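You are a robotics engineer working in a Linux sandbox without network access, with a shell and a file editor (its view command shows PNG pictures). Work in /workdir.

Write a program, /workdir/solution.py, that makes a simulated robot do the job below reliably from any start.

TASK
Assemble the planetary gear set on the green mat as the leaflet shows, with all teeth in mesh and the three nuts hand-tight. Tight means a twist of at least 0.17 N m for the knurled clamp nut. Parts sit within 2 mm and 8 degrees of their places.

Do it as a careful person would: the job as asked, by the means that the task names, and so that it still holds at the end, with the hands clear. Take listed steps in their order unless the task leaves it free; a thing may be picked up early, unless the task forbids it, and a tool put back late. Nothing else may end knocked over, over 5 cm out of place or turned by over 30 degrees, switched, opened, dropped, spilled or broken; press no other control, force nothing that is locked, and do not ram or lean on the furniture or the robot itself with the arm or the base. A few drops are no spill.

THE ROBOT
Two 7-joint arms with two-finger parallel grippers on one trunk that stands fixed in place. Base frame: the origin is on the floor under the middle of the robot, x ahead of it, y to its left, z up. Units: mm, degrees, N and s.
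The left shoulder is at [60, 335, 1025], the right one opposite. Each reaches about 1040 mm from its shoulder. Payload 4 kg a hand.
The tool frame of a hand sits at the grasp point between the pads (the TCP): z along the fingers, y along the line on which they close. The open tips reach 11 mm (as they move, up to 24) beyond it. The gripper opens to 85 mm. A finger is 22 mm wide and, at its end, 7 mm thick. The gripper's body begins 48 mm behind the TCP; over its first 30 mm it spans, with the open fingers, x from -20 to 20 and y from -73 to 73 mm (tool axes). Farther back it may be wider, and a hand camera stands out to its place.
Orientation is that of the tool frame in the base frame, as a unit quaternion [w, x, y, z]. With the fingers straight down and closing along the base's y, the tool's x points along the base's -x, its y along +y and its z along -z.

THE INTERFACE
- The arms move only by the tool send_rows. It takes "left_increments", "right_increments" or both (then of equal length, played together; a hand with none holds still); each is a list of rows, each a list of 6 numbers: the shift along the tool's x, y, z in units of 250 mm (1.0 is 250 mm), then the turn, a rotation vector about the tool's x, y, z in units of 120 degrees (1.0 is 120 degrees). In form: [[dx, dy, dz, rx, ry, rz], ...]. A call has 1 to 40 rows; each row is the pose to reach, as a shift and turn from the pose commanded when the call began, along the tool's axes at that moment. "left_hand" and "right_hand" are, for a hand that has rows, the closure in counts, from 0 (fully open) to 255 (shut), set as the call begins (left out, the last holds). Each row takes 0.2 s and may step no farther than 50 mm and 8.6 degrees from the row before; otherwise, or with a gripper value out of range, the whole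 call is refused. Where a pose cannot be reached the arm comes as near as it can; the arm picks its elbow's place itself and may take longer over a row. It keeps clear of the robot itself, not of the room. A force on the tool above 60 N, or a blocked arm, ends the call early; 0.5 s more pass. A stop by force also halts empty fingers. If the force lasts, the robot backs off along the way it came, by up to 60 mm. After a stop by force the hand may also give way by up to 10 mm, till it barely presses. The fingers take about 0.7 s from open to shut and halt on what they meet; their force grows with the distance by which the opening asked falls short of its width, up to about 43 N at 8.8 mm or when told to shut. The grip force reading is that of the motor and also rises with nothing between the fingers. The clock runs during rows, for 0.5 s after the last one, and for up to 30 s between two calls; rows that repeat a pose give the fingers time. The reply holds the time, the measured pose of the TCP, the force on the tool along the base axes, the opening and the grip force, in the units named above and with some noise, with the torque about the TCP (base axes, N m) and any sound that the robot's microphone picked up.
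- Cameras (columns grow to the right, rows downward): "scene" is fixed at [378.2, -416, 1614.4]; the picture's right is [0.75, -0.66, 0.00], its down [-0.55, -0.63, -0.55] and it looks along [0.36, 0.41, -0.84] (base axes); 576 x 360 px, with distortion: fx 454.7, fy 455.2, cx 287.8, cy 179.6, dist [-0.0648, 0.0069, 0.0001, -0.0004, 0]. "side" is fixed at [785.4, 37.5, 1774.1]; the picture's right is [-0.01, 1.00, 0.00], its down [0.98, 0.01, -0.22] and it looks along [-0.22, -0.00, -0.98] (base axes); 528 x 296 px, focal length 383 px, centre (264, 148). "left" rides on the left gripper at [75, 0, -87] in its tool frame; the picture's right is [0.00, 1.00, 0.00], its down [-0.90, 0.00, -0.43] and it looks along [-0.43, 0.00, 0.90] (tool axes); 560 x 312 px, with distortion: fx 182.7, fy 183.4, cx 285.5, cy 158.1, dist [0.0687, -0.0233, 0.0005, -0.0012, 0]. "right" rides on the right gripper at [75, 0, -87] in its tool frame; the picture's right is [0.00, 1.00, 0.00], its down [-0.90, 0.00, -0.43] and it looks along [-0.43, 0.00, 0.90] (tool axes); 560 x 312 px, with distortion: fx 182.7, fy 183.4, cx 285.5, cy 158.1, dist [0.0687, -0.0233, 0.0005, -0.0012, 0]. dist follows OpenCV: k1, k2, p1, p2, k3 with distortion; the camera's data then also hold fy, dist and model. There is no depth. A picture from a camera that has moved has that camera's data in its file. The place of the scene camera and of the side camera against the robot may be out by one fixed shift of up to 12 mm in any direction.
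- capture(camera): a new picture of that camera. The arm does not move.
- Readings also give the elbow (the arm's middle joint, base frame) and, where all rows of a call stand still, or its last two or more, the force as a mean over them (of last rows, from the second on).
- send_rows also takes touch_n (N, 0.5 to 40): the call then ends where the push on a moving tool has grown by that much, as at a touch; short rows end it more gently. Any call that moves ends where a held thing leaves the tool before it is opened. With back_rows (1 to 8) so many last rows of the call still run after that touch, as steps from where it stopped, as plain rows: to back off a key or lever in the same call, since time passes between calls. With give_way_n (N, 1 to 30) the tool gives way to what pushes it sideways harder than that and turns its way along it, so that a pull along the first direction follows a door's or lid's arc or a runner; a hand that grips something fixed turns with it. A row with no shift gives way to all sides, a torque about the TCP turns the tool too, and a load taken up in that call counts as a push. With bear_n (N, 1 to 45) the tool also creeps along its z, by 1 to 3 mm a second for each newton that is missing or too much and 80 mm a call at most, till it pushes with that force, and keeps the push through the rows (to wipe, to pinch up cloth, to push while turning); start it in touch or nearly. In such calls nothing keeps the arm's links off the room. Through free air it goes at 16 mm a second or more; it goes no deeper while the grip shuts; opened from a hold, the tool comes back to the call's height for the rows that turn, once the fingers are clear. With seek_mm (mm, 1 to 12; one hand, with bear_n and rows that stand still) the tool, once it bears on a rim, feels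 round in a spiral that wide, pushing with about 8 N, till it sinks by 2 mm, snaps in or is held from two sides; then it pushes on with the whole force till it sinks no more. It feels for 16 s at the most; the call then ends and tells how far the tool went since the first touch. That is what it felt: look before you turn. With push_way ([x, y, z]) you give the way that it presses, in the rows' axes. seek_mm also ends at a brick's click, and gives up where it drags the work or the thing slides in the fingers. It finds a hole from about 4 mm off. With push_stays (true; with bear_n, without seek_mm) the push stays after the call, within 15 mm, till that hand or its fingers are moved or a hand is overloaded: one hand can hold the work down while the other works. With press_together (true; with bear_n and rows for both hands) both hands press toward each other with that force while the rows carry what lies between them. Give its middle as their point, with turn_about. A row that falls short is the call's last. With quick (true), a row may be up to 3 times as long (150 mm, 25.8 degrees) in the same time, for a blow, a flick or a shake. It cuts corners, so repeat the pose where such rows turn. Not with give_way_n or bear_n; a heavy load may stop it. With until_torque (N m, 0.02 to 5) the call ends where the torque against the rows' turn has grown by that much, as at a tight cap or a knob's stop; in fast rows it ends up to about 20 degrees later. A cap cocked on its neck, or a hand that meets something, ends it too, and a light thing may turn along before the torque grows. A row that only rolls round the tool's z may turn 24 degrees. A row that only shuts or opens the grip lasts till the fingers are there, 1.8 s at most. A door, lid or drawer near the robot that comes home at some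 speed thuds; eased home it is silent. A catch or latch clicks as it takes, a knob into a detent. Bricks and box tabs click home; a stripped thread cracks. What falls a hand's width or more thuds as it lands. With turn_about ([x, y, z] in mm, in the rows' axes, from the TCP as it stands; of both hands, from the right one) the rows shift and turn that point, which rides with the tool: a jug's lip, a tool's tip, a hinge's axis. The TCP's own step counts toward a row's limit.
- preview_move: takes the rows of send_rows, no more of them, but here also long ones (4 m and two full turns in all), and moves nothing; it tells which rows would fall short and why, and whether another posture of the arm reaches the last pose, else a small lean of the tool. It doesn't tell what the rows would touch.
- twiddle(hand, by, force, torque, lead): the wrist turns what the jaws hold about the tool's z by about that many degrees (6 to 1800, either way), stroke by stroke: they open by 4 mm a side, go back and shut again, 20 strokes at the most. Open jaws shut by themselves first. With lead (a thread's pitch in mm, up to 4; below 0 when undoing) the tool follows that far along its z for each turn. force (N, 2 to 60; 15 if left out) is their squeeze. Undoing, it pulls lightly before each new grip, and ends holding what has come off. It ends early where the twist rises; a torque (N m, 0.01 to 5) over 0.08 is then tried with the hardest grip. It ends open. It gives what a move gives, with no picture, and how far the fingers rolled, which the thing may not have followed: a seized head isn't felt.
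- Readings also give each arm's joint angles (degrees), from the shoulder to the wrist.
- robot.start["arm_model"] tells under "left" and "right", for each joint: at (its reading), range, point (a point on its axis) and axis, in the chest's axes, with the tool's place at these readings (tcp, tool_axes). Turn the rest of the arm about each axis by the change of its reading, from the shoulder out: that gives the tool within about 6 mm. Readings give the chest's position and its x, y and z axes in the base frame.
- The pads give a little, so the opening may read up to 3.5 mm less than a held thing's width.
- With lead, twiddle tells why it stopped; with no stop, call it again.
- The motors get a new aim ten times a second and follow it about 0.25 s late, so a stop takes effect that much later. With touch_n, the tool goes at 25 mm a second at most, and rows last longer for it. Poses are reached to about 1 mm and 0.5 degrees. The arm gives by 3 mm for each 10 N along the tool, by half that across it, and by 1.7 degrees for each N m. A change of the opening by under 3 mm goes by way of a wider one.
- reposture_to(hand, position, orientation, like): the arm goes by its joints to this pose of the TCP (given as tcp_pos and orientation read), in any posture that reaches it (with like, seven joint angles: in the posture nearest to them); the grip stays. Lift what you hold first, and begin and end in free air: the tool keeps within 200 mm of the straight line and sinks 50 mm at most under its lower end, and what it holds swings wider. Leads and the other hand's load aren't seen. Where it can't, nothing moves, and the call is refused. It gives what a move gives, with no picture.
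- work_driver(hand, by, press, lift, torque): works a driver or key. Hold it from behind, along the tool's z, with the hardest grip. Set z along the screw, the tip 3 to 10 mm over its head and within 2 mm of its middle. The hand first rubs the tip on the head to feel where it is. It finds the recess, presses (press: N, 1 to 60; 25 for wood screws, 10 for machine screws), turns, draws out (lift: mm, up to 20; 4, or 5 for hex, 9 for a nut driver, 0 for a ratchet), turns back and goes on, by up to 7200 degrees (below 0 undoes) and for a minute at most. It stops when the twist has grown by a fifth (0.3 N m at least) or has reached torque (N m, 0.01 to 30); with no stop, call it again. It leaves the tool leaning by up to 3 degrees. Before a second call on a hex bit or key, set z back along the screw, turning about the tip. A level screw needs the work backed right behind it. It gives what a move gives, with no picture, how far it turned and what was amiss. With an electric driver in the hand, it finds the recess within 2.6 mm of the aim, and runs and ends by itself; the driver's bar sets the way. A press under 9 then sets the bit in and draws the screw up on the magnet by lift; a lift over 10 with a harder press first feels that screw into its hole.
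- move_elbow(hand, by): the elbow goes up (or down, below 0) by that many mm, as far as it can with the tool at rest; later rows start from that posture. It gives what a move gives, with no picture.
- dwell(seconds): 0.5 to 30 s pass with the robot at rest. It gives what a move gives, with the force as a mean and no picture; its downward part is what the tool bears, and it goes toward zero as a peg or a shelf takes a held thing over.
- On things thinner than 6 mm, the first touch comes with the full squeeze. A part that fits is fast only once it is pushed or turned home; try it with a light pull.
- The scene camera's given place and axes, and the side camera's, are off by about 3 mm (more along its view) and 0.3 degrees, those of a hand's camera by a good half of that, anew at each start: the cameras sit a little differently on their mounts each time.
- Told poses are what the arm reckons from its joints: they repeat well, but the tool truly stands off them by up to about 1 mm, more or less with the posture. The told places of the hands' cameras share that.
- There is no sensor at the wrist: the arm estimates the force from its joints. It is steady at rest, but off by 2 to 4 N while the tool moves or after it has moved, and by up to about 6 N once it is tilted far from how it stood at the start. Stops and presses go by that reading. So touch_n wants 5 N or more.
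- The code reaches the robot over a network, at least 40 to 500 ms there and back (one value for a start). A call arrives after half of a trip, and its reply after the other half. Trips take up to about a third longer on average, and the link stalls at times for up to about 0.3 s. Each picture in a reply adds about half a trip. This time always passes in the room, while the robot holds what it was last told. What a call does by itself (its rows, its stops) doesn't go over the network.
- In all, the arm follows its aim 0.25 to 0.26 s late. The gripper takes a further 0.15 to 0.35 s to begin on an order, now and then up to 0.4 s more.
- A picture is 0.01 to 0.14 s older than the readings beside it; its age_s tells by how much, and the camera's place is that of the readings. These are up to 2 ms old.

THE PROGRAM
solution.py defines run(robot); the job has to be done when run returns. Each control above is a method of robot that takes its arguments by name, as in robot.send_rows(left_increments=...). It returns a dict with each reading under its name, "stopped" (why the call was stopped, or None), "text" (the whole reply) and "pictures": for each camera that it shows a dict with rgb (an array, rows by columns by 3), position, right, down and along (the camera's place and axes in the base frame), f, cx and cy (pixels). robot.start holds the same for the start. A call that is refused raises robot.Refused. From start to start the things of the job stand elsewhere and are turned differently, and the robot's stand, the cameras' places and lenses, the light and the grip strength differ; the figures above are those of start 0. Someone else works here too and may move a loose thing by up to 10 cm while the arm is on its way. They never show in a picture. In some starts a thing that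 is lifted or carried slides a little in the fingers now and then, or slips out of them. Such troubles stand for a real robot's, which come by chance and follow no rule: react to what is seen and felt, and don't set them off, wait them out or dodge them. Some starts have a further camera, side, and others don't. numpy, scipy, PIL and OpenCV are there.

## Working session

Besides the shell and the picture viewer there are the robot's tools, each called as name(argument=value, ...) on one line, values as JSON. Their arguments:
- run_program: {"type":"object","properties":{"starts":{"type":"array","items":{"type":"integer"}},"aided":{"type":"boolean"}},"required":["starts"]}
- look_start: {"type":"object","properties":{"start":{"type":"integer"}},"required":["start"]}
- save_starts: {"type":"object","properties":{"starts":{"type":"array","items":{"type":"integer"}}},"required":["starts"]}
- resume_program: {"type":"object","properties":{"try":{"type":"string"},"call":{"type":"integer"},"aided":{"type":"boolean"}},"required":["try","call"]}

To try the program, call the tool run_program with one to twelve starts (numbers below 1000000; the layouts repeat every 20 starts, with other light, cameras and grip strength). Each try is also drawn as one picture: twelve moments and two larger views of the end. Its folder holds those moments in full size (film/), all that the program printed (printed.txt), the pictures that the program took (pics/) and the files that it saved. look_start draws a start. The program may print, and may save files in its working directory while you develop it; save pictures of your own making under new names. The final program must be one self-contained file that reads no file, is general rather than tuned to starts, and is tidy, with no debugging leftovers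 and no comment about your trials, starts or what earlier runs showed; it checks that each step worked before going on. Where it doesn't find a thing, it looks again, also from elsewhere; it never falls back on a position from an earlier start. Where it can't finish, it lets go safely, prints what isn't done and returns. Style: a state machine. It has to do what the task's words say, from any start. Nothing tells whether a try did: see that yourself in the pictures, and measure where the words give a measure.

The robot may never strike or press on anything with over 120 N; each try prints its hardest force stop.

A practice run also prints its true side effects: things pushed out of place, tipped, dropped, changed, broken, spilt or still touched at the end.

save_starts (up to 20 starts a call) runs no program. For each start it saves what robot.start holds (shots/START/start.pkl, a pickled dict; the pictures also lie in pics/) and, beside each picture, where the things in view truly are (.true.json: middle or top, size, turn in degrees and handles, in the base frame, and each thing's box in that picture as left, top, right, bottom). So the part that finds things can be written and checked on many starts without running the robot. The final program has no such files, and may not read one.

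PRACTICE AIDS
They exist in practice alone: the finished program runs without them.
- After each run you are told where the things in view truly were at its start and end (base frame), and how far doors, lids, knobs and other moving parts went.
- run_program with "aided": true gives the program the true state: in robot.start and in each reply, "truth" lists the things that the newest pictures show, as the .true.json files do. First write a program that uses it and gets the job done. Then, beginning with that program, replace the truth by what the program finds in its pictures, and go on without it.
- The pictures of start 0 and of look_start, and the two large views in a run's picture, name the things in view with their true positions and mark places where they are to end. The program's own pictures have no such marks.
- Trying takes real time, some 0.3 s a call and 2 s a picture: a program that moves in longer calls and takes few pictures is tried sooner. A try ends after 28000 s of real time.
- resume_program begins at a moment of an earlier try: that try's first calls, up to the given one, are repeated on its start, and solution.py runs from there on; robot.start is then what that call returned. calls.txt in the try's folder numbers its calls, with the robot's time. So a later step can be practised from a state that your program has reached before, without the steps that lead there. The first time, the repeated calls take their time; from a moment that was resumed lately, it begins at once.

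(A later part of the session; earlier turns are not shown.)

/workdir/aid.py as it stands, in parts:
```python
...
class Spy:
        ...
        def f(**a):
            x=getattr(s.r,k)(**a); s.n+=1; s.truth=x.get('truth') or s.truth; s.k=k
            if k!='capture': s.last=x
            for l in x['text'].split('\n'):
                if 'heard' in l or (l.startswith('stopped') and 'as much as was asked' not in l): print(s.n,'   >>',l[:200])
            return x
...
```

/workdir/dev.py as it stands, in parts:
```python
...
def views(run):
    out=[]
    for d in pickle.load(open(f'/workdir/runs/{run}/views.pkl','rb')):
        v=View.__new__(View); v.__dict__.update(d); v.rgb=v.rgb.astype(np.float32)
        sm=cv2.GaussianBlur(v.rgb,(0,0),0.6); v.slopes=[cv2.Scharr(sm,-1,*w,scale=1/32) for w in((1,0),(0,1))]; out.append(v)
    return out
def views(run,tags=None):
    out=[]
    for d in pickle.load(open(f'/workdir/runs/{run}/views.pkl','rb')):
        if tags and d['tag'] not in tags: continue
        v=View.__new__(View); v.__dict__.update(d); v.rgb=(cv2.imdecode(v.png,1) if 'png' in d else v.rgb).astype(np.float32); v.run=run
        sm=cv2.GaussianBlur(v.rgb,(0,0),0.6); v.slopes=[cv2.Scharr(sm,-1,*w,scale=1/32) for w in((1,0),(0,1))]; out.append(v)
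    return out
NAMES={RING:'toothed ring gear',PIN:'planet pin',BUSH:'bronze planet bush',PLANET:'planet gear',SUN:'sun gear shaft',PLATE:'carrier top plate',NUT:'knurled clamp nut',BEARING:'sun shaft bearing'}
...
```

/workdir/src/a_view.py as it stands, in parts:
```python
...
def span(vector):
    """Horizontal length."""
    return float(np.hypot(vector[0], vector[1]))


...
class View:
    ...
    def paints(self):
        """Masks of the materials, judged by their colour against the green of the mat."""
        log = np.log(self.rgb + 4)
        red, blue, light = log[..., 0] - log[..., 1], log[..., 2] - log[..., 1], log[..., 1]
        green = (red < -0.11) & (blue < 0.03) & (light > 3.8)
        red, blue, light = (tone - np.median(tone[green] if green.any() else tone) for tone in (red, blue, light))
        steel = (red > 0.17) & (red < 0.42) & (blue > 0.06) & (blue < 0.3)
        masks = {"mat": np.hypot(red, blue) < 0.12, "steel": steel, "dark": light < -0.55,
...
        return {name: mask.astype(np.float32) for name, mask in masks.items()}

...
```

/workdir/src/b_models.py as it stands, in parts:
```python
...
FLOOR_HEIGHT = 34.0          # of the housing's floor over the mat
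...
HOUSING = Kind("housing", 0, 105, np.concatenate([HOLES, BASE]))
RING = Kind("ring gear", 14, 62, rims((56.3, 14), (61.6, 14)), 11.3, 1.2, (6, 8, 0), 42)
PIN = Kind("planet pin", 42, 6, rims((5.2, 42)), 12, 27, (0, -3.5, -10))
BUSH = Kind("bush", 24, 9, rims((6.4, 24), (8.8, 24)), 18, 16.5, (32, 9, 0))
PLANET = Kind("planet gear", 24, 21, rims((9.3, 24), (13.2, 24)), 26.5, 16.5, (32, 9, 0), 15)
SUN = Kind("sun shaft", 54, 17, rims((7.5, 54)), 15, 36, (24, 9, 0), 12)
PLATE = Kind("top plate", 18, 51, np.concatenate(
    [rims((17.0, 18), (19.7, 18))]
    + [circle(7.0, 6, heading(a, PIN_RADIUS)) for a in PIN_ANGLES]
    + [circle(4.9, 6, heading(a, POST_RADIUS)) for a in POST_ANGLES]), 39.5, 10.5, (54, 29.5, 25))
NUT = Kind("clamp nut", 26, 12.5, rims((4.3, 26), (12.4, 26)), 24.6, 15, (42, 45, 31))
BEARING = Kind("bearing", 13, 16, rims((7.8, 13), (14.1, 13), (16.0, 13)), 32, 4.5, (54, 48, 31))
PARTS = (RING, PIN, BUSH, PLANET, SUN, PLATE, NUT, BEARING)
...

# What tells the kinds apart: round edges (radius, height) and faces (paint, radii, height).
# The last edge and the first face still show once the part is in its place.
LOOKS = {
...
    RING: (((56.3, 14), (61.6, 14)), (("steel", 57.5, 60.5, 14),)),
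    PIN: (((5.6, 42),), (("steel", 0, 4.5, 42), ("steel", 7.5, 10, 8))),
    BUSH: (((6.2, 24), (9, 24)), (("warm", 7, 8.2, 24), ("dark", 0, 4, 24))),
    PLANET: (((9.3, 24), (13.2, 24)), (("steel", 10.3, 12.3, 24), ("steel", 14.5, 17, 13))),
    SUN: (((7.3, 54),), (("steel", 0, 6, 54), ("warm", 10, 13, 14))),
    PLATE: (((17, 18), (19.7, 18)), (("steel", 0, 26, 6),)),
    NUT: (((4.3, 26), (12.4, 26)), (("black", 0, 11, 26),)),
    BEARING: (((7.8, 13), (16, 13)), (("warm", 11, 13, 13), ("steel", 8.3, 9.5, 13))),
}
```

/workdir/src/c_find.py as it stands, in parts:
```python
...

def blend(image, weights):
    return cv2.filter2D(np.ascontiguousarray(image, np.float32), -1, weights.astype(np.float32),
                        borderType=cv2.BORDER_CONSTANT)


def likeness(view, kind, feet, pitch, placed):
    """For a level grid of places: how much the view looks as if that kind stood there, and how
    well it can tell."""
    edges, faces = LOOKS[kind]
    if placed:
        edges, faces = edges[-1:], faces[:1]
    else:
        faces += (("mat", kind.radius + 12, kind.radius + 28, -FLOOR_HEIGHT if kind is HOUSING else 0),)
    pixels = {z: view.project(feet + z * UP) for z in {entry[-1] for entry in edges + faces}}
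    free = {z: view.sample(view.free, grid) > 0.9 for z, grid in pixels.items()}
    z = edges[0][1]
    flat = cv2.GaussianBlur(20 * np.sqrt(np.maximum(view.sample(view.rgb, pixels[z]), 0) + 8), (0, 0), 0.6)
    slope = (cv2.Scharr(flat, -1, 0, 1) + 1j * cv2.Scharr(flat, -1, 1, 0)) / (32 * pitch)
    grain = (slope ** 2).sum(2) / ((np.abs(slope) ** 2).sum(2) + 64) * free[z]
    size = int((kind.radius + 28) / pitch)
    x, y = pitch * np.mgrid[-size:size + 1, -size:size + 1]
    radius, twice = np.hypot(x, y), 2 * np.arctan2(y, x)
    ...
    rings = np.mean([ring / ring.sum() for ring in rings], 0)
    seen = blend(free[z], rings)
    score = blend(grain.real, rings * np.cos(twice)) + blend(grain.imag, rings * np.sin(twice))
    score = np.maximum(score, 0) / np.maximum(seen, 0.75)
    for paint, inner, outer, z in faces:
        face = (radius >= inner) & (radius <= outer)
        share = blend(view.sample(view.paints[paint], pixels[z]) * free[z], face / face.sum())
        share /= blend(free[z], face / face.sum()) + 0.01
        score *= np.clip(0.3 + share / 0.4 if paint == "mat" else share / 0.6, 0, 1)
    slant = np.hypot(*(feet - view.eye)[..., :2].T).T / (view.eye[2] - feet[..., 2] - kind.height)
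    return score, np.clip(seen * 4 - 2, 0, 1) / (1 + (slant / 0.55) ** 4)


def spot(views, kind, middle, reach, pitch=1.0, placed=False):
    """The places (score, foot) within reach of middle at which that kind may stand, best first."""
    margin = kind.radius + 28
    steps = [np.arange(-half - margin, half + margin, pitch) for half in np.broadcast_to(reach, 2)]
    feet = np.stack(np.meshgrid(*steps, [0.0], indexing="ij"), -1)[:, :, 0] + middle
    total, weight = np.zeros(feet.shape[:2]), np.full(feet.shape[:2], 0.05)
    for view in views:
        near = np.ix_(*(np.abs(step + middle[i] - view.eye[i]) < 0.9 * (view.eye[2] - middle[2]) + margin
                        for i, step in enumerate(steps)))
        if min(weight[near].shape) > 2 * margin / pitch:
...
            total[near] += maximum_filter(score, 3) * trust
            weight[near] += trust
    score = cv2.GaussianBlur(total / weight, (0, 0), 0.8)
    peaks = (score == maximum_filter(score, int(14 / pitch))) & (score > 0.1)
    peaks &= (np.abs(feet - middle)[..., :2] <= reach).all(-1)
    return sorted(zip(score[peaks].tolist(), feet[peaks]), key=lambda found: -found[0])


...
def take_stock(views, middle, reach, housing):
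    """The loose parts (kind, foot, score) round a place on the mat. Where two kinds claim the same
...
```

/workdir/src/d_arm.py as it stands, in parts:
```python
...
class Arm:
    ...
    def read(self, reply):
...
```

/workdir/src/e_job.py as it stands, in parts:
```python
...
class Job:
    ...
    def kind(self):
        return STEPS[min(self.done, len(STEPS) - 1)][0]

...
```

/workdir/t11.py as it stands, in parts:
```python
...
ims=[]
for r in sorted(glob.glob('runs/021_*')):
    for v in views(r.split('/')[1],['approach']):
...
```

View /workdir/v/a.png

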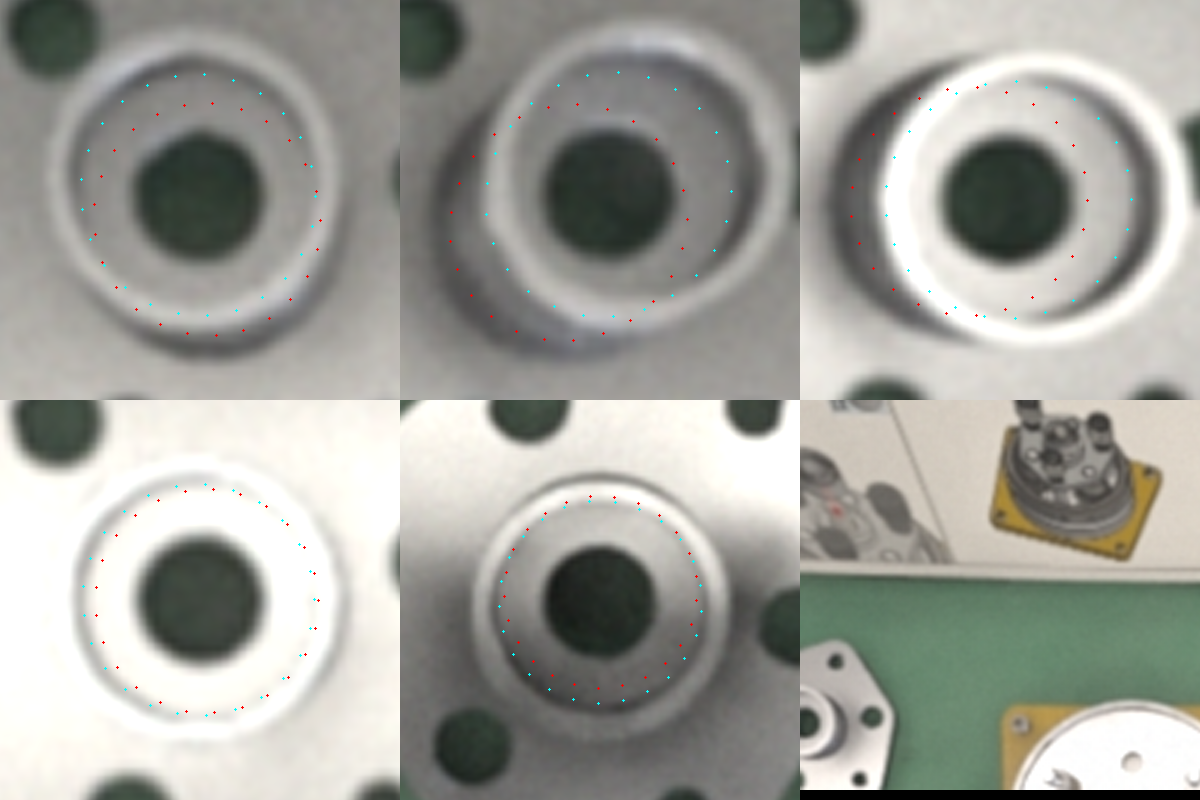

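```bash
cd /workdir && python3 - <<'E'
s=open('src/b_models.py').read()
a=s.index('# What tells the kinds apart')
s=s[:a]+'''# What tells the kinds apart: round edges (radius, height) and faces (paint, radii, height).
LOOKS = {
    HOUSING: (((66.0, 5.6),), (("steel", 0, 55, 0), ("warm", 70, 76, -23))),
    RING: (((56.3, 14), (61.6, 14)), (("steel", 57.5, 60.5, 14),)),
    PIN: (((5.6, 42),), (("steel", 0, 4.5, 42),)),
    BUSH: (((6.2, 24), (9, 24)), (("warm", 7, 8.2, 24), ("dark", 0, 4, 24))),
    PLANET: (((9.3, 24), (13.2, 24)), (("steel", 10.3, 12.3, 24), ("steel", 14.5, 17, 13))),
    SUN: (((7.3, 54),), (("steel", 0, 6, 54), ("warm", 10, 13, 14))),
    PLATE: (((8.0, 12),), (("steel", 10, 26, 6), ("steel", 28, 38, 6))),
    NUT: (((4.3, 26), (12.4, 26)), (("black", 0, 11, 26),)),
    BEARING: (((7.8, 13), (16, 13)), (("warm", 11, 13, 13), ("steel", 8.3, 9.5, 13))),
}
# What still shows of a part in its place.
PLACED_LOOKS = {kind: (edges[-1:], faces[:1]) for kind, (edges, faces) in LOOKS.items()}
PLACED_LOOKS[PLATE] = (((17, 18), (19.7, 18)), LOOKS[PLATE][1][:1])
'''
s=s.replace('(54, 48, 31))','(54, 48, 38))').replace('(0, -3.5, -10)','(0, -5, -10)')
open('src/b_models.py','w').write(s)
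s=open('src/c_find.py').read()
s=s.replace('''    edges, faces = LOOKS[kind]
    if placed:
        edges, faces = edges[-1:], faces[:1]
    else:
        faces += (("mat", kind.radius + 12, kind.radius + 28, -FLOOR_HEIGHT if kind is HOUSING else 0),)
''','''    edges, faces = (PLACED_LOOKS if placed else LOOKS)[kind]
    if not placed:
        around = (kind.radius + 12, kind.radius + 28, -FLOOR_HEIGHT if kind is HOUSING else 0)
        faces += (("mat", *around), ("coloured", *around))
''')
s=s.replace('''        score *= np.clip(0.3 + share / 0.4 if paint == "mat" else share / 0.6, 0, 1)
''','''        none, full = {"mat": (-0.2, 0.28), "coloured": (0.3, 0.5)}.get(paint, (0, 0.6))
        score *= np.clip((share - none) / (full - none), 0, 1)
''')
s=s.replace('(1 + (slant / 0.55) ** 4)','(1 + (slant / SL) ** 4)')
s=s.replace('total[near] += maximum_filter(score, 3) * trust','total[near] += maximum_filter(score, 3) ** PW * trust')
s=s.replace('cv2.GaussianBlur(total / weight, (0, 0), 0.8)','cv2.GaussianBlur(total / weight, (0, 0), 0.8) ** (1 / PW)')
s=s.replace('< 0.9 * (view.eye[2]','< 1.3 * (view.eye[2]')
s=s.replace('def blend(','SL, PW = 0.8, 0.5\n\n\ndef blend(')
open('src/c_find.py','w').write(s)
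s=open('src/a_view.py').read()
s=s.replace('"steel": steel, "dark"','"steel": steel, "coloured": ~steel, "dark"')
open('src/a_view.py','w').write(s)
E
cat > t13.py <<'E'
import dev,sys
from dev import *
dev.SL,dev.PW=float(sys.argv[1]),float(sys.argv[2])
import collections
T=collections.defaultdict(list);F=collections.defaultdict(list)
for r in sorted(glob.glob('runs/021_*')):
    V=views(r.split('/')[1],['scan'])
    for i in range(0,min(len(V),18),6):
        W=V[i:i+6];sg=1 if W[0].side=='left' else -1;H=W[0].H[:3];mid=H+[10,25+195*sg,-34]
        tr={(t['name'],tuple(t['centre'])) for v in W for t in v.truth if t['tilt']<10 and span(np.array(t['centre'])-H)>80 and abs(t['centre'][1]-mid[1])<200}
        P=take_stock(W,mid,(250,220),H)
        for k in NAMES:
            ts=[np.array(c) for n,c in tr if n==NAMES[k]]
            T[k.name]+=[round(100*max([s for kk,f,s in P if kk is k and span(f-t)<4],default=0)) for t in ts]
            F[k.name]+=[(round(100*s),int(f[0]),int(f[1])) for kk,f,s in P if kk is k and all(span(f-t)>4 for t in ts)]
for k in T: print(k,sorted(T[k])[:9],sorted(F[k])[::-1][:5])
E
(python3 t13.py 0.8 0.5 > o1 &  python3 t13.py 0.65 0.5 > o2; wait); cat o1; echo; cat o2; grep -h "placed" runs/021_start[14]/printed.txt | awk '{print $2,$3,$6,$5}' | tr -d '[(,' | awk '{a[$1]=a[$1]" "$3"/"$4} END{for(k in a) print k,a[k]}' | sed "s/True}\///g; s/\/True}//g; s/\/array[^ ]*//g;s/array[^ ]*\///g"
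```

```text
ring gear [74, 74, 76, 77] []
planet pin [36, 37, 39, 42, 46, 47, 48, 49, 50] [(66, 628, 120), (65, 628, 119), (62, 627, 119), (61, 627, 121), (53, 847, 19)]
bush [77, 77, 79, 80, 80, 81, 82, 82, 82] []
planet gear [68, 69, 73, 75, 75, 75, 75, 75, 77] [(24, 745, -96), (20, 877, 29)]
sun shaft [58, 65, 72, 73] [(21, 876, 56)]
top plate [0, 85, 90, 90] [(90, 757, 197)]
clamp nut [69, 69, 73, 73, 75, 76, 76, 76, 77] [(35, 859, -111)]
bearing [45, 46, 49, 55, 60, 68] []

ring gear [74, 74, 77, 77] []
planet pin [37, 37, 40, 44, 47, 49, 49, 51, 52] [(62, 628, 120), (61, 628, 119), (59, 627, 119), (57, 627, 121), (54, 847, 19)]
bush [76, 77, 78, 79, 80, 81, 81, 82, 82] []
planet gear [68, 69, 73, 74, 74, 75, 75, 75, 77] [(24, 745, -96), (21, 877, 29)]
sun shaft [60, 67, 72, 73] []
top plate [0, 84, 89, 90] [(90, 757, 197)]
clamp nut [67, 67, 72, 72, 74, 75, 75, 75, 76] [(34, 859, -111)]
bearing [52, 53, 56, 60, 61, 71] []
bush  0.75 0.5 0.78 0.77 0.77 0.77 0.77 0.48 0.75 0.72 0.75 0.75
ring  ] ] 0.71 0.71 ] ] 0.75 0.74
sun  0.84 0.54 0.87 0.43
clamp  0.69 0.7 0.7 0.76 0.77 0.66 0.69 0.67 0.71 0.79
top  0.53 0.84 0.39 0.86
planet  0.66 0.54 0.76 0.61 0.69 0.68 0.89 0.65 0.75 ] 0.86 0.71 ] 0.9 0.71 0.51 0.65 0.59 0.66 0.68 0.86 0.63 0.82 ] 0.86 0.76 ] 0.9
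```

```bash
cd /workdir && wc -l src/* && cat build.sh && cat src/a_view.py src/b_models.py
```

```text
  184 src/a_view.py
   67 src/b_models.py
  160 src/c_find.py
  117 src/d_arm.py
  427 src/e_job.py
  955 total
#!/bin/bash
# usage: build.sh extra.py...  -> solution.py
cat src/[a-e]_*.py "$@" > solution.py && python3 -m py_compile solution.py
from functools import cached_property

import cv2
import numpy as np
from scipy.ndimage import maximum_filter
from scipy.optimize import least_squares
from scipy.spatial.transform import Rotation

UP = np.array([0.0, 0.0, 1.0])


def rot(axis, degrees):
    return Rotation.from_euler(axis, degrees, degrees=True).as_matrix()


def heading(degrees, length=1.0):
    return length * np.array([np.cos(np.radians(degrees)), np.sin(np.radians(degrees)), 0.0])


def bearing_of(vector):
    return float(np.degrees(np.arctan2(vector[1], vector[0])))


def wrap(angle, period=360.0):
    return (angle + period / 2) % period - period / 2


def span(vector):
    """Horizontal length."""
    return float(np.hypot(vector[0], vector[1]))


# ---------------------------------------------------------------- pictures

CAMERA_AT = np.array([75.0, 0.0, -87.0])
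CAMERA_AXES = np.array([[0, 1, 0], [-1, 0, 0], [0, 0, 1]]) @ rot("y", 25.5)


def tip_length(opening):
    """How far the fingertips reach beyond the TCP."""
    return float(np.interp(opening, (0, 13, 21, 31, 45, 65, 85), (24.6, 24.8, 24.6, 23.9, 22.3, 18.3, 11.6)))


def finger(opening, side):
    """Points that fill a finger and its links, in the tool frame."""
    sections = ((0, 7), (10, 8), (20, 10), (30, 15), (40, 22), (50, 32), (70, 40))
    return np.array([(x * (11 + back / 10), side * (opening / 2 + y * thick), tip_length(opening) - back)
                     for back, thick in sections for x in (-1, -0.5, 0, 0.5, 1) for y in (0, 0.5, 1)])


class View:
    """A picture of a hand camera. mount corrects its place and axes on the tool, and shift takes
    its given place into the frame of the arm's own readings."""

    def __init__(self, picture, mount, shift, opening):
        self.rgb = np.asarray(picture["rgb"], np.float32)
        self.focal = np.array([picture["f"], picture.get("fy", picture["f"])])
        self.centre = np.array([picture["cx"], picture["cy"]]) - 0.5
        self.dist = picture.get("dist", np.zeros(5))
        self.opening = opening
        u, _, vt = np.linalg.svd([picture["right"], picture["down"], picture["along"]])
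        self.tool = (u @ vt).T @ CAMERA_AXES
        self.tcp = np.asarray(picture["position"]) - self.tool @ CAMERA_AT + shift
        self.remount(mount)
        smooth = cv2.GaussianBlur(self.rgb, (0, 0), 0.6)
        self.slopes = [cv2.Scharr(smooth, -1, *way, scale=1 / 32) for way in ((1, 0), (0, 1))]

    def remount(self, mount):
        self.eye = self.tcp + self.tool @ (CAMERA_AT + mount[:3])
        turn = Rotation.from_rotvec(mount[3:], degrees=True).as_matrix()
        self.axes = CAMERA_AXES @ (self.tool @ turn).T

    def project(self, points):
        local = (points - self.eye) @ self.axes.T
        depth = np.maximum(local[..., 2], 1.0)
        x, y = np.clip(local[..., 0] / depth, -1.9, 1.9), np.clip(local[..., 1] / depth, -1.2, 1.2)
        k1, k2, p1, p2, k3 = self.dist
        r2 = np.minimum(x * x + y * y, 3.2)
        gain = 1 + r2 * (k1 + r2 * (k2 + r2 * k3))
        bent = np.stack([x * gain + 2 * p1 * x * y + p2 * (r2 + 2 * x * x),
                         y * gain + 2 * p2 * x * y + p1 * (r2 + 2 * y * y)], -1)
        return bent * self.focal + self.centre

    def inside(self, pixels):
        height, width = self.rgb.shape[:2]
        return (pixels > 2).all(-1) & (pixels < [width - 3, height - 3]).all(-1)

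    @cached_property
    def free(self):
        """The pixels that the hand leaves free."""
        mask = np.zeros(self.rgb.shape[:2], np.float32)
        mask[2:-30, 2:-2] = 1
        for side in (-1, 1):
            pixels = self.project(finger(self.opening, side) @ self.tool.T + self.tcp)
            cv2.fillConvexPoly(mask, cv2.convexHull(np.int32(pixels)), 0)
        return cv2.erode(mask, np.ones((5, 5)))

    @cached_property
    def paints(self):
        """Masks of the materials, judged by their colour against the green of the mat."""
        log = np.log(self.rgb + 4)
        red, blue, light = log[..., 0] - log[..., 1], log[..., 2] - log[..., 1], log[..., 1]
        green = (red < -0.11) & (blue < 0.03) & (light > 3.8)
        red, blue, light = (tone - np.median(tone[green] if green.any() else tone) for tone in (red, blue, light))
        steel = (red > 0.17) & (red < 0.42) & (blue > 0.06) & (blue < 0.3)
        masks = {"mat": np.hypot(red, blue) < 0.12, "steel": steel, "coloured": ~steel, "dark": light < -0.55,
                 "black": steel & (light < -0.15), "warm": (red > 0.18) & (blue < 0.09)}
        return {name: mask.astype(np.float32) for name, mask in masks.items()}

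    @staticmethod
    def sample(image, pixels):
        pixels = np.asarray(pixels, np.float32)
        return cv2.remap(image, pixels[..., 0], pixels[..., 1], cv2.INTER_CUBIC,
                         borderMode=cv2.BORDER_REPLICATE)

    def colours(self, points):
        return self.sample(self.rgb, self.project(points).reshape(-1, points.shape[-2], 2))

    def edges(self, points, ahead, reach):
        """The strongest edge within reach pixels across each point of an outline."""
        pixels = self.project(points)
        along = self.project(ahead) - pixels
        normal = along[:, ::-1] * [1, -1] / (np.linalg.norm(along, axis=1, keepdims=True) + 1e-9)
        steps = np.arange(-reach, reach + 0.01, 0.1)
        track = pixels[:, None] + normal[:, None] * steps[:, None]
        gx, gy = (self.sample(slope, track) for slope in self.slopes)
        nx, ny = normal[:, 0, None, None], normal[:, 1, None, None]
        across = np.linalg.norm(gx * nx + gy * ny, axis=2)
        aslant = np.linalg.norm(gx * ny - gy * nx, axis=2)
        peak = (across[:, 1:-1] >= across[:, :-2]) & (across[:, 1:-1] > across[:, 2:])
        merit = np.where(peak & (across > 1.5 * aslant)[:, 1:-1], across[:, 1:-1], 0)
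        best = (merit * np.exp(-(steps[1:-1] / reach) ** 2)).argmax(1)
        found = (merit[np.arange(len(best)), best] > 3.0) & self.inside(pixels)
        return pixels + normal * steps[1:-1][best, None], normal, found


def circle(radius, z, at=(0.0, 0.0), pitch=1.2):
    """An outline: pairs of a point and of a point just ahead of it."""
    count = int(np.clip(2 * np.pi * radius / pitch, 16, 120))
    angle = np.linspace(0, 2 * np.pi, count, endpoint=False)[:, None] + [0, 0.01]
    return np.stack([at[0] + radius * np.cos(angle), at[1] + radius * np.sin(angle),
                     np.full_like(angle, z)], -1)


def segment(start, end, count):
    share = np.linspace(0, 1, count)[:, None, None] + np.array([0, 0.01])[:, None]
    return np.array(start) + share * (np.array(end) - start)


def posed(outline, pose):
    """An outline at a pose: x, y, z, yaw and, if given, the lean of its axis along x and y."""
    turn = rot("z", pose[3])
    if len(pose) > 4:
        turn = Rotation.from_rotvec([-pose[5], pose[4], 0], degrees=True).as_matrix() @ turn
    return outline @ turn.T + pose[:3]


def misses(view, points, seen):
    pixels, normal, found = seen
    return ((view.project(points) - pixels) * normal).sum(1)[found]


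def soften(errors, scale=0.35):
    """Errors in pixels, bent so that least squares disregards strays."""
    return np.sign(errors) * np.sqrt(np.log1p((errors / scale) ** 2))


def fit(view, outline, pose, slack, reaches=(2.5, 1.8, 1.3, 1.0)):
    """Lays an outline on the edges of a view. slack is how far each number of the pose may be
    out. Returns the pose and the share of the outline that has an edge under it."""
    prior, slack = np.array(pose, float), np.array(slack, float)
    free, pose = slack > 0, prior.copy()
    for reach in reaches:
        model = posed(outline, pose)
        seen = view.edges(model[:, 0], model[:, 1], reach)

        def errors(values):
            pose[free] = values
            off = misses(view, posed(outline[:, 0], pose), seen)
            return np.r_[soften(off, 0.35 * reach), 2 * (values - prior[free]) / slack[free]]

        pose[free] = least_squares(errors, pose[free], x_scale=1.0, max_nfev=12).x
    off = misses(view, posed(outline[:, 0], pose), seen)
    return pose, float((np.abs(off) < 0.5).sum() / len(outline))


# ---------------------------------------------------------------- the shapes of things

PIN_ANGLES, PIN_RADIUS = (0.0, 120.0, 240.0), 33.75
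POST_ANGLES, POST_RADIUS = (60.0, 180.0, 300.0), 40.0
FLOOR_HEIGHT = 34.0          # of the housing's floor over the mat
HOLES = np.concatenate([circle(6.5, 1, heading(a, PIN_RADIUS)) for a in PIN_ANGLES])
BASE = np.concatenate(
    [circle(66.07, 5.6)]
    + [circle(5.1, -18, (i * 60.07, j * 68.17)) for i in (-1, 1) for j in (-1, 1)]
    + [segment((i * 71.8, -62, -23.1), (i * 71.8, 62, -23.1), 24) for i in (-1, 1)]
    + [segment((-55, j * 79.7, -23.1), (55, j * 79.7, -23.1), 24) for j in (-1, 1)])
OPEN_PADS = np.concatenate(
    [segment((7, j * 42.76, 9.7), (-7, j * 42.76, 9.7), 8) for j in (-1, 1)]
    + [segment((-11, j * 42.76, 1), (-11, j * 42.76, -19), 10) for j in (-1, 1)])


def rims(*pairs):
    return np.concatenate([circle(radius, z) for radius, z in pairs])


class Kind:
    """A kind of part; heights count from its foot. It is gripped where it is `width` thick, with
    the fingertips `tips` over its foot. Over the housing's floor, its foot may first touch
    something at `entry`, is past all that could catch it at `past`, and rests at `seat`."""

    def __init__(self, name, height, radius, outline, width=0, tips=0, heights=(0, 0, 0), teeth=None):
        self.name, self.height, self.radius, self.outline = name, height, radius, outline
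        self.width, self.tips, self.teeth = width, tips, teeth
        self.entry, self.past, self.seat = heights


HOUSING = Kind("housing", 0, 105, np.concatenate([HOLES, BASE]))
RING = Kind("ring gear", 14, 62, rims((56.3, 14), (61.6, 14)), 11.3, 1.2, (6, 8, 0), 42)
PIN = Kind("planet pin", 42, 6, rims((5.2, 42)), 12, 27, (0, -5, -10))
BUSH = Kind("bush", 24, 9, rims((6.4, 24), (8.8, 24)), 18, 16.5, (32, 9, 0))
PLANET = Kind("planet gear", 24, 21, rims((9.3, 24), (13.2, 24)), 26.5, 16.5, (32, 9, 0), 15)
SUN = Kind("sun shaft", 54, 17, rims((7.5, 54)), 15, 36, (24, 9, 0), 12)
PLATE = Kind("top plate", 18, 51, np.concatenate(
    [rims((17.0, 18), (19.7, 18))]
    + [circle(7.0, 6, heading(a, PIN_RADIUS)) for a in PIN_ANGLES]
    + [circle(4.9, 6, heading(a, POST_RADIUS)) for a in POST_ANGLES]), 39.5, 10.5, (54, 29.5, 25))
NUT = Kind("clamp nut", 26, 12.5, rims((4.3, 26), (12.4, 26)), 24.6, 15, (42, 45, 31))
BEARING = Kind("bearing", 13, 16, rims((7.8, 13), (14.1, 13), (16.0, 13)), 32, 4.5, (54, 48, 38))
PARTS = (RING, PIN, BUSH, PLANET, SUN, PLATE, NUT, BEARING)

STUD_TOP, THREAD_PITCH, THREAD_TURNS = 42.0, 1.25, 6
RACK_FLOOR = 4.0             # a pin's foot in the rack, over the mat
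RING_WALL = 55.8             # the radius at which the ring is gripped
RIM_TOP, BOSS_TOP = 5.0, PLATE.seat + PLATE.height

# What tells the kinds apart: round edges (radius, height) and faces (paint, radii, height).
LOOKS = {
    HOUSING: (((66.0, 5.6),), (("steel", 0, 55, 0), ("warm", 70, 76, -23))),
    RING: (((56.3, 14), (61.6, 14)), (("steel", 57.5, 60.5, 14),)),
    PIN: (((5.6, 42),), (("steel", 0, 4.5, 42),)),
    BUSH: (((6.2, 24), (9, 24)), (("warm", 7, 8.2, 24), ("dark", 0, 4, 24))),
    PLANET: (((9.3, 24), (13.2, 24)), (("steel", 10.3, 12.3, 24), ("steel", 14.5, 17, 13))),
    SUN: (((7.3, 54),), (("steel", 0, 6, 54), ("warm", 10, 13, 14))),
    PLATE: (((8.0, 12),), (("steel", 10, 26, 6), ("steel", 28, 38, 6))),
    NUT: (((4.3, 26), (12.4, 26)), (("black", 0, 11, 26),)),
    BEARING: (((7.8, 13), (16, 13)), (("warm", 11, 13, 13), ("steel", 8.3, 9.5, 13))),
}
# What still shows of a part in its place.
PLACED_LOOKS = {kind: (edges[-1:], faces[:1]) for kind, (edges, faces) in LOOKS.items()}
PLACED_LOOKS[PLATE] = (((17, 18), (19.7, 18)), LOOKS[PLATE][1][:1])
```

```bash
cd /workdir && cat src/c_find.py src/d_arm.py
```

```text
# ---------------------------------------------------------------- finding things

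SL, PW = 0.8, 0.5


def blend(image, weights):
    return cv2.filter2D(np.ascontiguousarray(image, np.float32), -1, weights.astype(np.float32),
                        borderType=cv2.BORDER_CONSTANT)


def likeness(view, kind, feet, pitch, placed):
    """For a level grid of places: how much the view looks as if that kind stood there, and how
    well it can tell."""
    edges, faces = (PLACED_LOOKS if placed else LOOKS)[kind]
    if not placed:
        around = (kind.radius + 12, kind.radius + 28, -FLOOR_HEIGHT if kind is HOUSING else 0)
        faces += (("mat", *around), ("coloured", *around))
    pixels = {z: view.project(feet + z * UP) for z in {entry[-1] for entry in edges + faces}}
    free = {z: view.sample(view.free, grid) > 0.9 for z, grid in pixels.items()}
    z = edges[0][1]
    flat = cv2.GaussianBlur(20 * np.sqrt(np.maximum(view.sample(view.rgb, pixels[z]), 0) + 8), (0, 0), 0.6)
    slope = (cv2.Scharr(flat, -1, 0, 1) + 1j * cv2.Scharr(flat, -1, 1, 0)) / (32 * pitch)
    grain = (slope ** 2).sum(2) / ((np.abs(slope) ** 2).sum(2) + 64) * free[z]
    size = int((kind.radius + 28) / pitch)
    x, y = pitch * np.mgrid[-size:size + 1, -size:size + 1]
    radius, twice = np.hypot(x, y), 2 * np.arctan2(y, x)
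    rings = [np.exp(-((radius - r) / (0.5 * pitch + 0.2)) ** 2) for r, _ in edges]
    rings = np.mean([ring / ring.sum() for ring in rings], 0)
    seen = blend(free[z], rings)
    score = blend(grain.real, rings * np.cos(twice)) + blend(grain.imag, rings * np.sin(twice))
    score = np.maximum(score, 0) / np.maximum(seen, 0.75)
    for paint, inner, outer, z in faces:
        face = (radius >= inner) & (radius <= outer)
        share = blend(view.sample(view.paints[paint], pixels[z]) * free[z], face / face.sum())
        share /= blend(free[z], face / face.sum()) + 0.01
        none, full = {"mat": (-0.2, 0.28), "coloured": (0.3, 0.5)}.get(paint, (0, 0.6))
        score *= np.clip((share - none) / (full - none), 0, 1)
    slant = np.hypot(*(feet - view.eye)[..., :2].T).T / (view.eye[2] - feet[..., 2] - kind.height)
    return score, np.clip(seen * 4 - 2, 0, 1) / (1 + (slant / SL) ** 4)


def spot(views, kind, middle, reach, pitch=1.0, placed=False):
    """The places (score, foot) within reach of middle at which that kind may stand, best first."""
    margin = kind.radius + 28
    steps = [np.arange(-half - margin, half + margin, pitch) for half in np.broadcast_to(reach, 2)]
    feet = np.stack(np.meshgrid(*steps, [0.0], indexing="ij"), -1)[:, :, 0] + middle
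    total, weight = np.zeros(feet.shape[:2]), np.full(feet.shape[:2], 0.05)
    for view in views:
        near = np.ix_(*(np.abs(step + middle[i] - view.eye[i]) < 1.3 * (view.eye[2] - middle[2]) + margin
                        for i, step in enumerate(steps)))
        if min(weight[near].shape) > 2 * margin / pitch:
            score, trust = likeness(view, kind, feet[near], pitch, placed)
            total[near] += maximum_filter(score, 3) ** PW * trust
            weight[near] += trust
    score = cv2.GaussianBlur(total / weight, (0, 0), 0.8) ** (1 / PW)
    peaks = (score == maximum_filter(score, int(14 / pitch))) & (score > 0.1)
    peaks &= (np.abs(feet - middle)[..., :2] <= reach).all(-1)
    return sorted(zip(score[peaks].tolist(), feet[peaks]), key=lambda found: -found[0])


def find_housing(view, middle, reach, heights):
    """The score and the place of the housing's floor; its size in the picture tells its height."""
    step = 1.0 if heights < 20 else 2.5
    found = [best for z in np.arange(-heights, heights + 0.1, 2 * step)
             for best in spot([view], HOUSING, middle + z * UP, reach, step)[:1]]
    return max(found, key=lambda best: best[0], default=(0.0, middle))


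def find_yaw(view, outline, place, period):
    """The turn at which most of an outline has an edge under it."""
    def support(yaw):
        model = posed(outline, np.r_[place, yaw])
        return view.edges(model[:, 0], model[:, 1], 1.5)[2].sum()

    yaws = np.arange(-period / 2, period / 2, 1.0)
    counted = np.array([support(yaw) for yaw in yaws])
    return yaws[np.argmax(counted + np.roll(counted, 1) + np.roll(counted, -1))]


def calibrate(views, housing):
    """The camera's mount and the housing's pose, from views with the fingers wide open."""
    outline, values = HOUSING.outline, np.r_[np.zeros(6), housing]
    for scale in (3.0, 0.35, 0.35):
        seen = []
        for view in views:
            view.remount(values[:6])
            guess = values[6:] if scale < 1 else np.r_[find_housing(view, housing[:3], 15, 10)[1], housing[3]]
            model = posed(outline, fit(view, outline, guess, (6, 6, 6, 2), (3, 2, 1.3, 1))[0])
            pads = OPEN_PADS @ view.tool.T + view.tcp
            seen.append((view.edges(model[:, 0], model[:, 1], 1.0), pads[:, 0],
                         view.edges(pads[:, 0], pads[:, 1], 5.0 if scale > 1 else 2.0)))

        def errors(trial):
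            rows = [trial[:3] / 2, trial[3:6] / 0.2]
            points = posed(outline[:, 0], trial[6:])
            for view, (on_housing, pads, on_pads) in zip(views, seen):
                view.remount(trial[:6])
                rows += [soften(misses(view, points, on_housing), scale),
                         soften(misses(view, pads, on_pads), scale)]
            return np.concatenate(rows)

        values = least_squares(errors, values, max_nfev=30).x
    errors(values)
    quality = min(fit(view, outline, values[6:], (1, 1, 1, 0), (1,))[1] for view in views)
    return values[:6], values[6:], quality


def take_stock(views, middle, reach, housing):
    """The loose parts (kind, foot, score) round a place on the mat. Where two kinds claim the same
    spot, the likelier one has it."""
    claims, parts = [], []
    for kind in PARTS:
        large = kind.radius > 50
        claims += [(score + large, kind, foot, score)
                   for score, foot in spot(views, kind, middle + RACK_FLOOR * (kind is PIN) * UP, reach)[:8]
                   if score > (0.45 if large else 0.2) and span(foot - housing) > 85]
    for _, kind, foot, score in sorted(claims, key=lambda claim: -claim[0]):
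        if all(span(foot - place) > 0.8 * (kind.radius + other.radius) for other, place, _ in parts):
            parts.append((kind, foot, score))
    return parts


def measure(view, kind, foot, reach):
    """The exact pose of a part that stands within reach of foot, or None."""
    for score, place in spot([view], kind, foot, reach, 0.5)[:1]:
        yaw = find_yaw(view, kind.outline, place, 120) if kind is PLATE else 0
        pose, quality = fit(view, kind.outline, np.r_[place, yaw], (2, 2, 0, 4 * (kind is PLATE)), (1.8, 1.3, 1))
        if kind in (PLANET, SUN):
            pose[3] = tooth_phase(view, kind, pose)[0]
        if score > 0.25 and quality > 0.3:
            return pose
    return None


def polar(view, pose, radii, z, count=360):
    """Colours on circles round the axis of a part, by radius and by degree."""
    angle = np.linspace(0, 2 * np.pi, count, endpoint=False)
    points = np.stack([np.outer(radii, np.cos(angle)), np.outer(radii, np.sin(angle)),
                       np.full((len(radii), count), float(z))], -1)
    return view.colours(posed(points, np.r_[pose[:3], 0, pose[4:]]))


def tooth_phase(view, kind, pose):
    """The direction of one tooth of a gear, and how clearly its teeth show (0 to 1)."""
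    if kind is RING:
        signal = np.log(polar(view, pose, np.arange(53.6, 55.3, 0.4), 14, 720).sum(2) + 20)
    else:
        band = np.arange(kind.radius - 4.0, kind.radius - 1.0, 0.4)
        colour = polar(view, pose, band, 9.0, 720)
        signal = colour[..., 0] - colour[..., 1]
        signal = signal / (signal.std() + 1) - 0.5 * colour.mean(2) / (colour.mean(2).std() + 1)
    signal = signal.mean(0)
    pitch = 720 // kind.teeth
    local = np.convolve(np.tile(signal, 3), np.ones(pitch) / pitch, "same")[720:1440]
    signal = signal - local
    signal = np.tanh(signal / (1.5 * signal.std() + 1e-9))
    wave = np.mean(signal * np.exp(1j * kind.teeth * np.linspace(0, 2 * np.pi, 720, endpoint=False)))
    return np.degrees(np.angle(wave)) / kind.teeth, float(np.sqrt(2) * abs(wave) / (signal.std() + 1e-9))


# ---------------------------------------------------------------- the arms

DOWN = np.diag([-1.0, 1.0, -1.0])
SHUT = 255
ARM_LENGTH, HAND_LENGTH = 726.0, 309.5      # from the shoulder to the wrist, and on to the TCP


class Trouble(Exception):
    """A step did not work."""


def counts(opening):
    return int(np.clip(round((85.1 - opening) / 0.335), 0, SHUT))


def axes_of(attitude):
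    """The tool's axes at an attitude: the heading of its camera side, the tilt of the fingers
    toward that side, and a roll about the fingers."""
    turn, tilt, roll = attitude
    return rot("z", turn + 180) @ rot("y", tilt) @ DOWN @ rot("z", roll)


def clearance(place, attitude, opening, obstacles):
    """The least gap between the fingers and some upright cylinders (x, y, top, radius)."""
    points = np.r_[finger(opening, -1), finger(opening, 1)] @ axes_of(attitude).T + place
    return min([np.maximum(np.hypot(*(points[:, :2] - (x, y)).T) - radius, points[:, 2] - top).min()
                for x, y, top, radius in obstacles], default=99.0)


class Arm:
    """One arm. aim and attitude are what it was last told; the rest is what it last read."""

    def __init__(self, robot, side):
        self.robot, self.side = robot, side
        self.sign = 1 if side == "left" else -1
        self.shoulder = np.array([60.0, 335.0 * self.sign, 1025.0])
        self.mount, self.shifts = np.zeros(6), []
        self.housing = None             # its pose, in the frame of this arm's readings
        self.loose = []                 # the parts on this arm's half of the mat
        self.read(robot.start)
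        self.aim, self.aim_axes = self.tcp.copy(), self.axes.copy()
        self.attitude = np.array([wrap(bearing_of(self.axes[:, 0]) + 180 * self.sign) - 180 * self.sign, 0, 0])

    def read(self, reply):
        w, x, y, z = reply[self.side + "_orientation"]
        self.axes = Rotation.from_quat([x, y, z, w]).as_matrix()
        self.tcp = np.array(reply[self.side + "_tcp_pos"], float)
        self.force = np.array(reply[self.side + "_ft_force"], float)
        self.torque = np.array(reply[self.side + "_ft_torque"], float)
        self.opening = float(reply[self.side + "_grip_width"])
        self.stopped, self.text = reply["stopped"], reply["text"]

    def adopt(self):
        """Takes the pose that was reached as the pose that is commanded."""
        self.aim, self.aim_axes = self.tcp.copy(), self.axes.copy()
        (turn, _, roll), fingers = self.attitude, self.axes[:, 2]
        if span(fingers) > 0.05:
            turn += wrap(bearing_of(fingers) - turn, 180)
        tilt = np.degrees(np.arcsin(fingers @ heading(turn)))
        roll += wrap(bearing_of(axes_of((turn, tilt, 0)).T @ self.axes[:, 0]) - roll)
        self.attitude = np.array([turn, tilt, roll])

    def reaches(self, place, attitude):
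        return np.linalg.norm(place - HAND_LENGTH * axes_of(attitude)[:, 2] - self.shoulder) < ARM_LENGTH

    def send(self, poses, grip=None, **options):
        """Plays poses (place, attitude). Returns whether the last one was reached."""
        rows = [[*(self.aim_axes.T @ (place - self.aim) / 250),
                 *(Rotation.from_matrix(self.aim_axes.T @ axes_of(attitude)).as_rotvec(degrees=True) / 120)]
                for place, attitude in poses]
        options[self.side + "_increments"] = [[float(n) for n in row] for row in rows]
        if grip is not None:
            options[self.side + "_hand"] = grip
        self.read(self.robot.send_rows(**options))
        goal, attitude = poses[-1]
        self.aim, self.aim_axes, self.attitude = goal.copy(), axes_of(attitude), attitude.copy()
        if self.stopped or "out of reach" in self.text:
            self.adopt()
            return False
        return True

    def move(self, *places, attitude=None, grip=None, step=35.0, rest=1, **options):
        """Goes through the places, turning to the attitude on the longest leg."""
        places = [self.aim] + [np.array(place, float) for place in places or [self.aim]]
        goal = self.attitude if attitude is None else np.array(attitude, float)
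        legs = [np.linalg.norm(b - a) for a, b in zip(places, places[1:])]
        turning = int(np.argmax([span(b - a) for a, b in zip(places, places[1:])]))
        poses = []
        for leg, (a, b) in enumerate(zip(places, places[1:])):
            first = self.attitude if leg <= turning else goal
            last = goal if leg >= turning else self.attitude
            count = int(np.ceil(max(legs[leg] / step, np.abs(last - first).sum() / 8)))
            poses += [(a + (b - a) * i / count, first + (last - first) * i / count) for i in range(1, count + 1)]
        poses += [(places[-1], goal)] * max(rest, 0 if poses else 1)
        size = 20 if np.abs(goal - self.attitude).sum() > 160 else 40
        return all(self.send(poses[i:i + size], grip, **options) for i in range(0, len(poses), size))

    def go(self, *places, **options):
        """A move through free air, which has to arrive."""
        if not self.move(*places, **options):
            raise Trouble(f"the {self.side} hand did not get to its place ({self.stopped or 'out of reach'})")

    def set_fingers(self, grip):
        self.move(grip=grip, rest=5)

    def rest(self, seconds=0.5):
        self.read(self.robot.dwell(seconds=seconds))

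    def look(self):
        picture = self.robot.capture(camera=self.side)["pictures"][self.side]
        view = View(picture, self.mount, 0, self.opening)
        self.shifts.append(self.tcp - view.tcp)
        view.tcp = view.tcp + np.median(self.shifts, 0)
        view.remount(self.mount)
        return view
```

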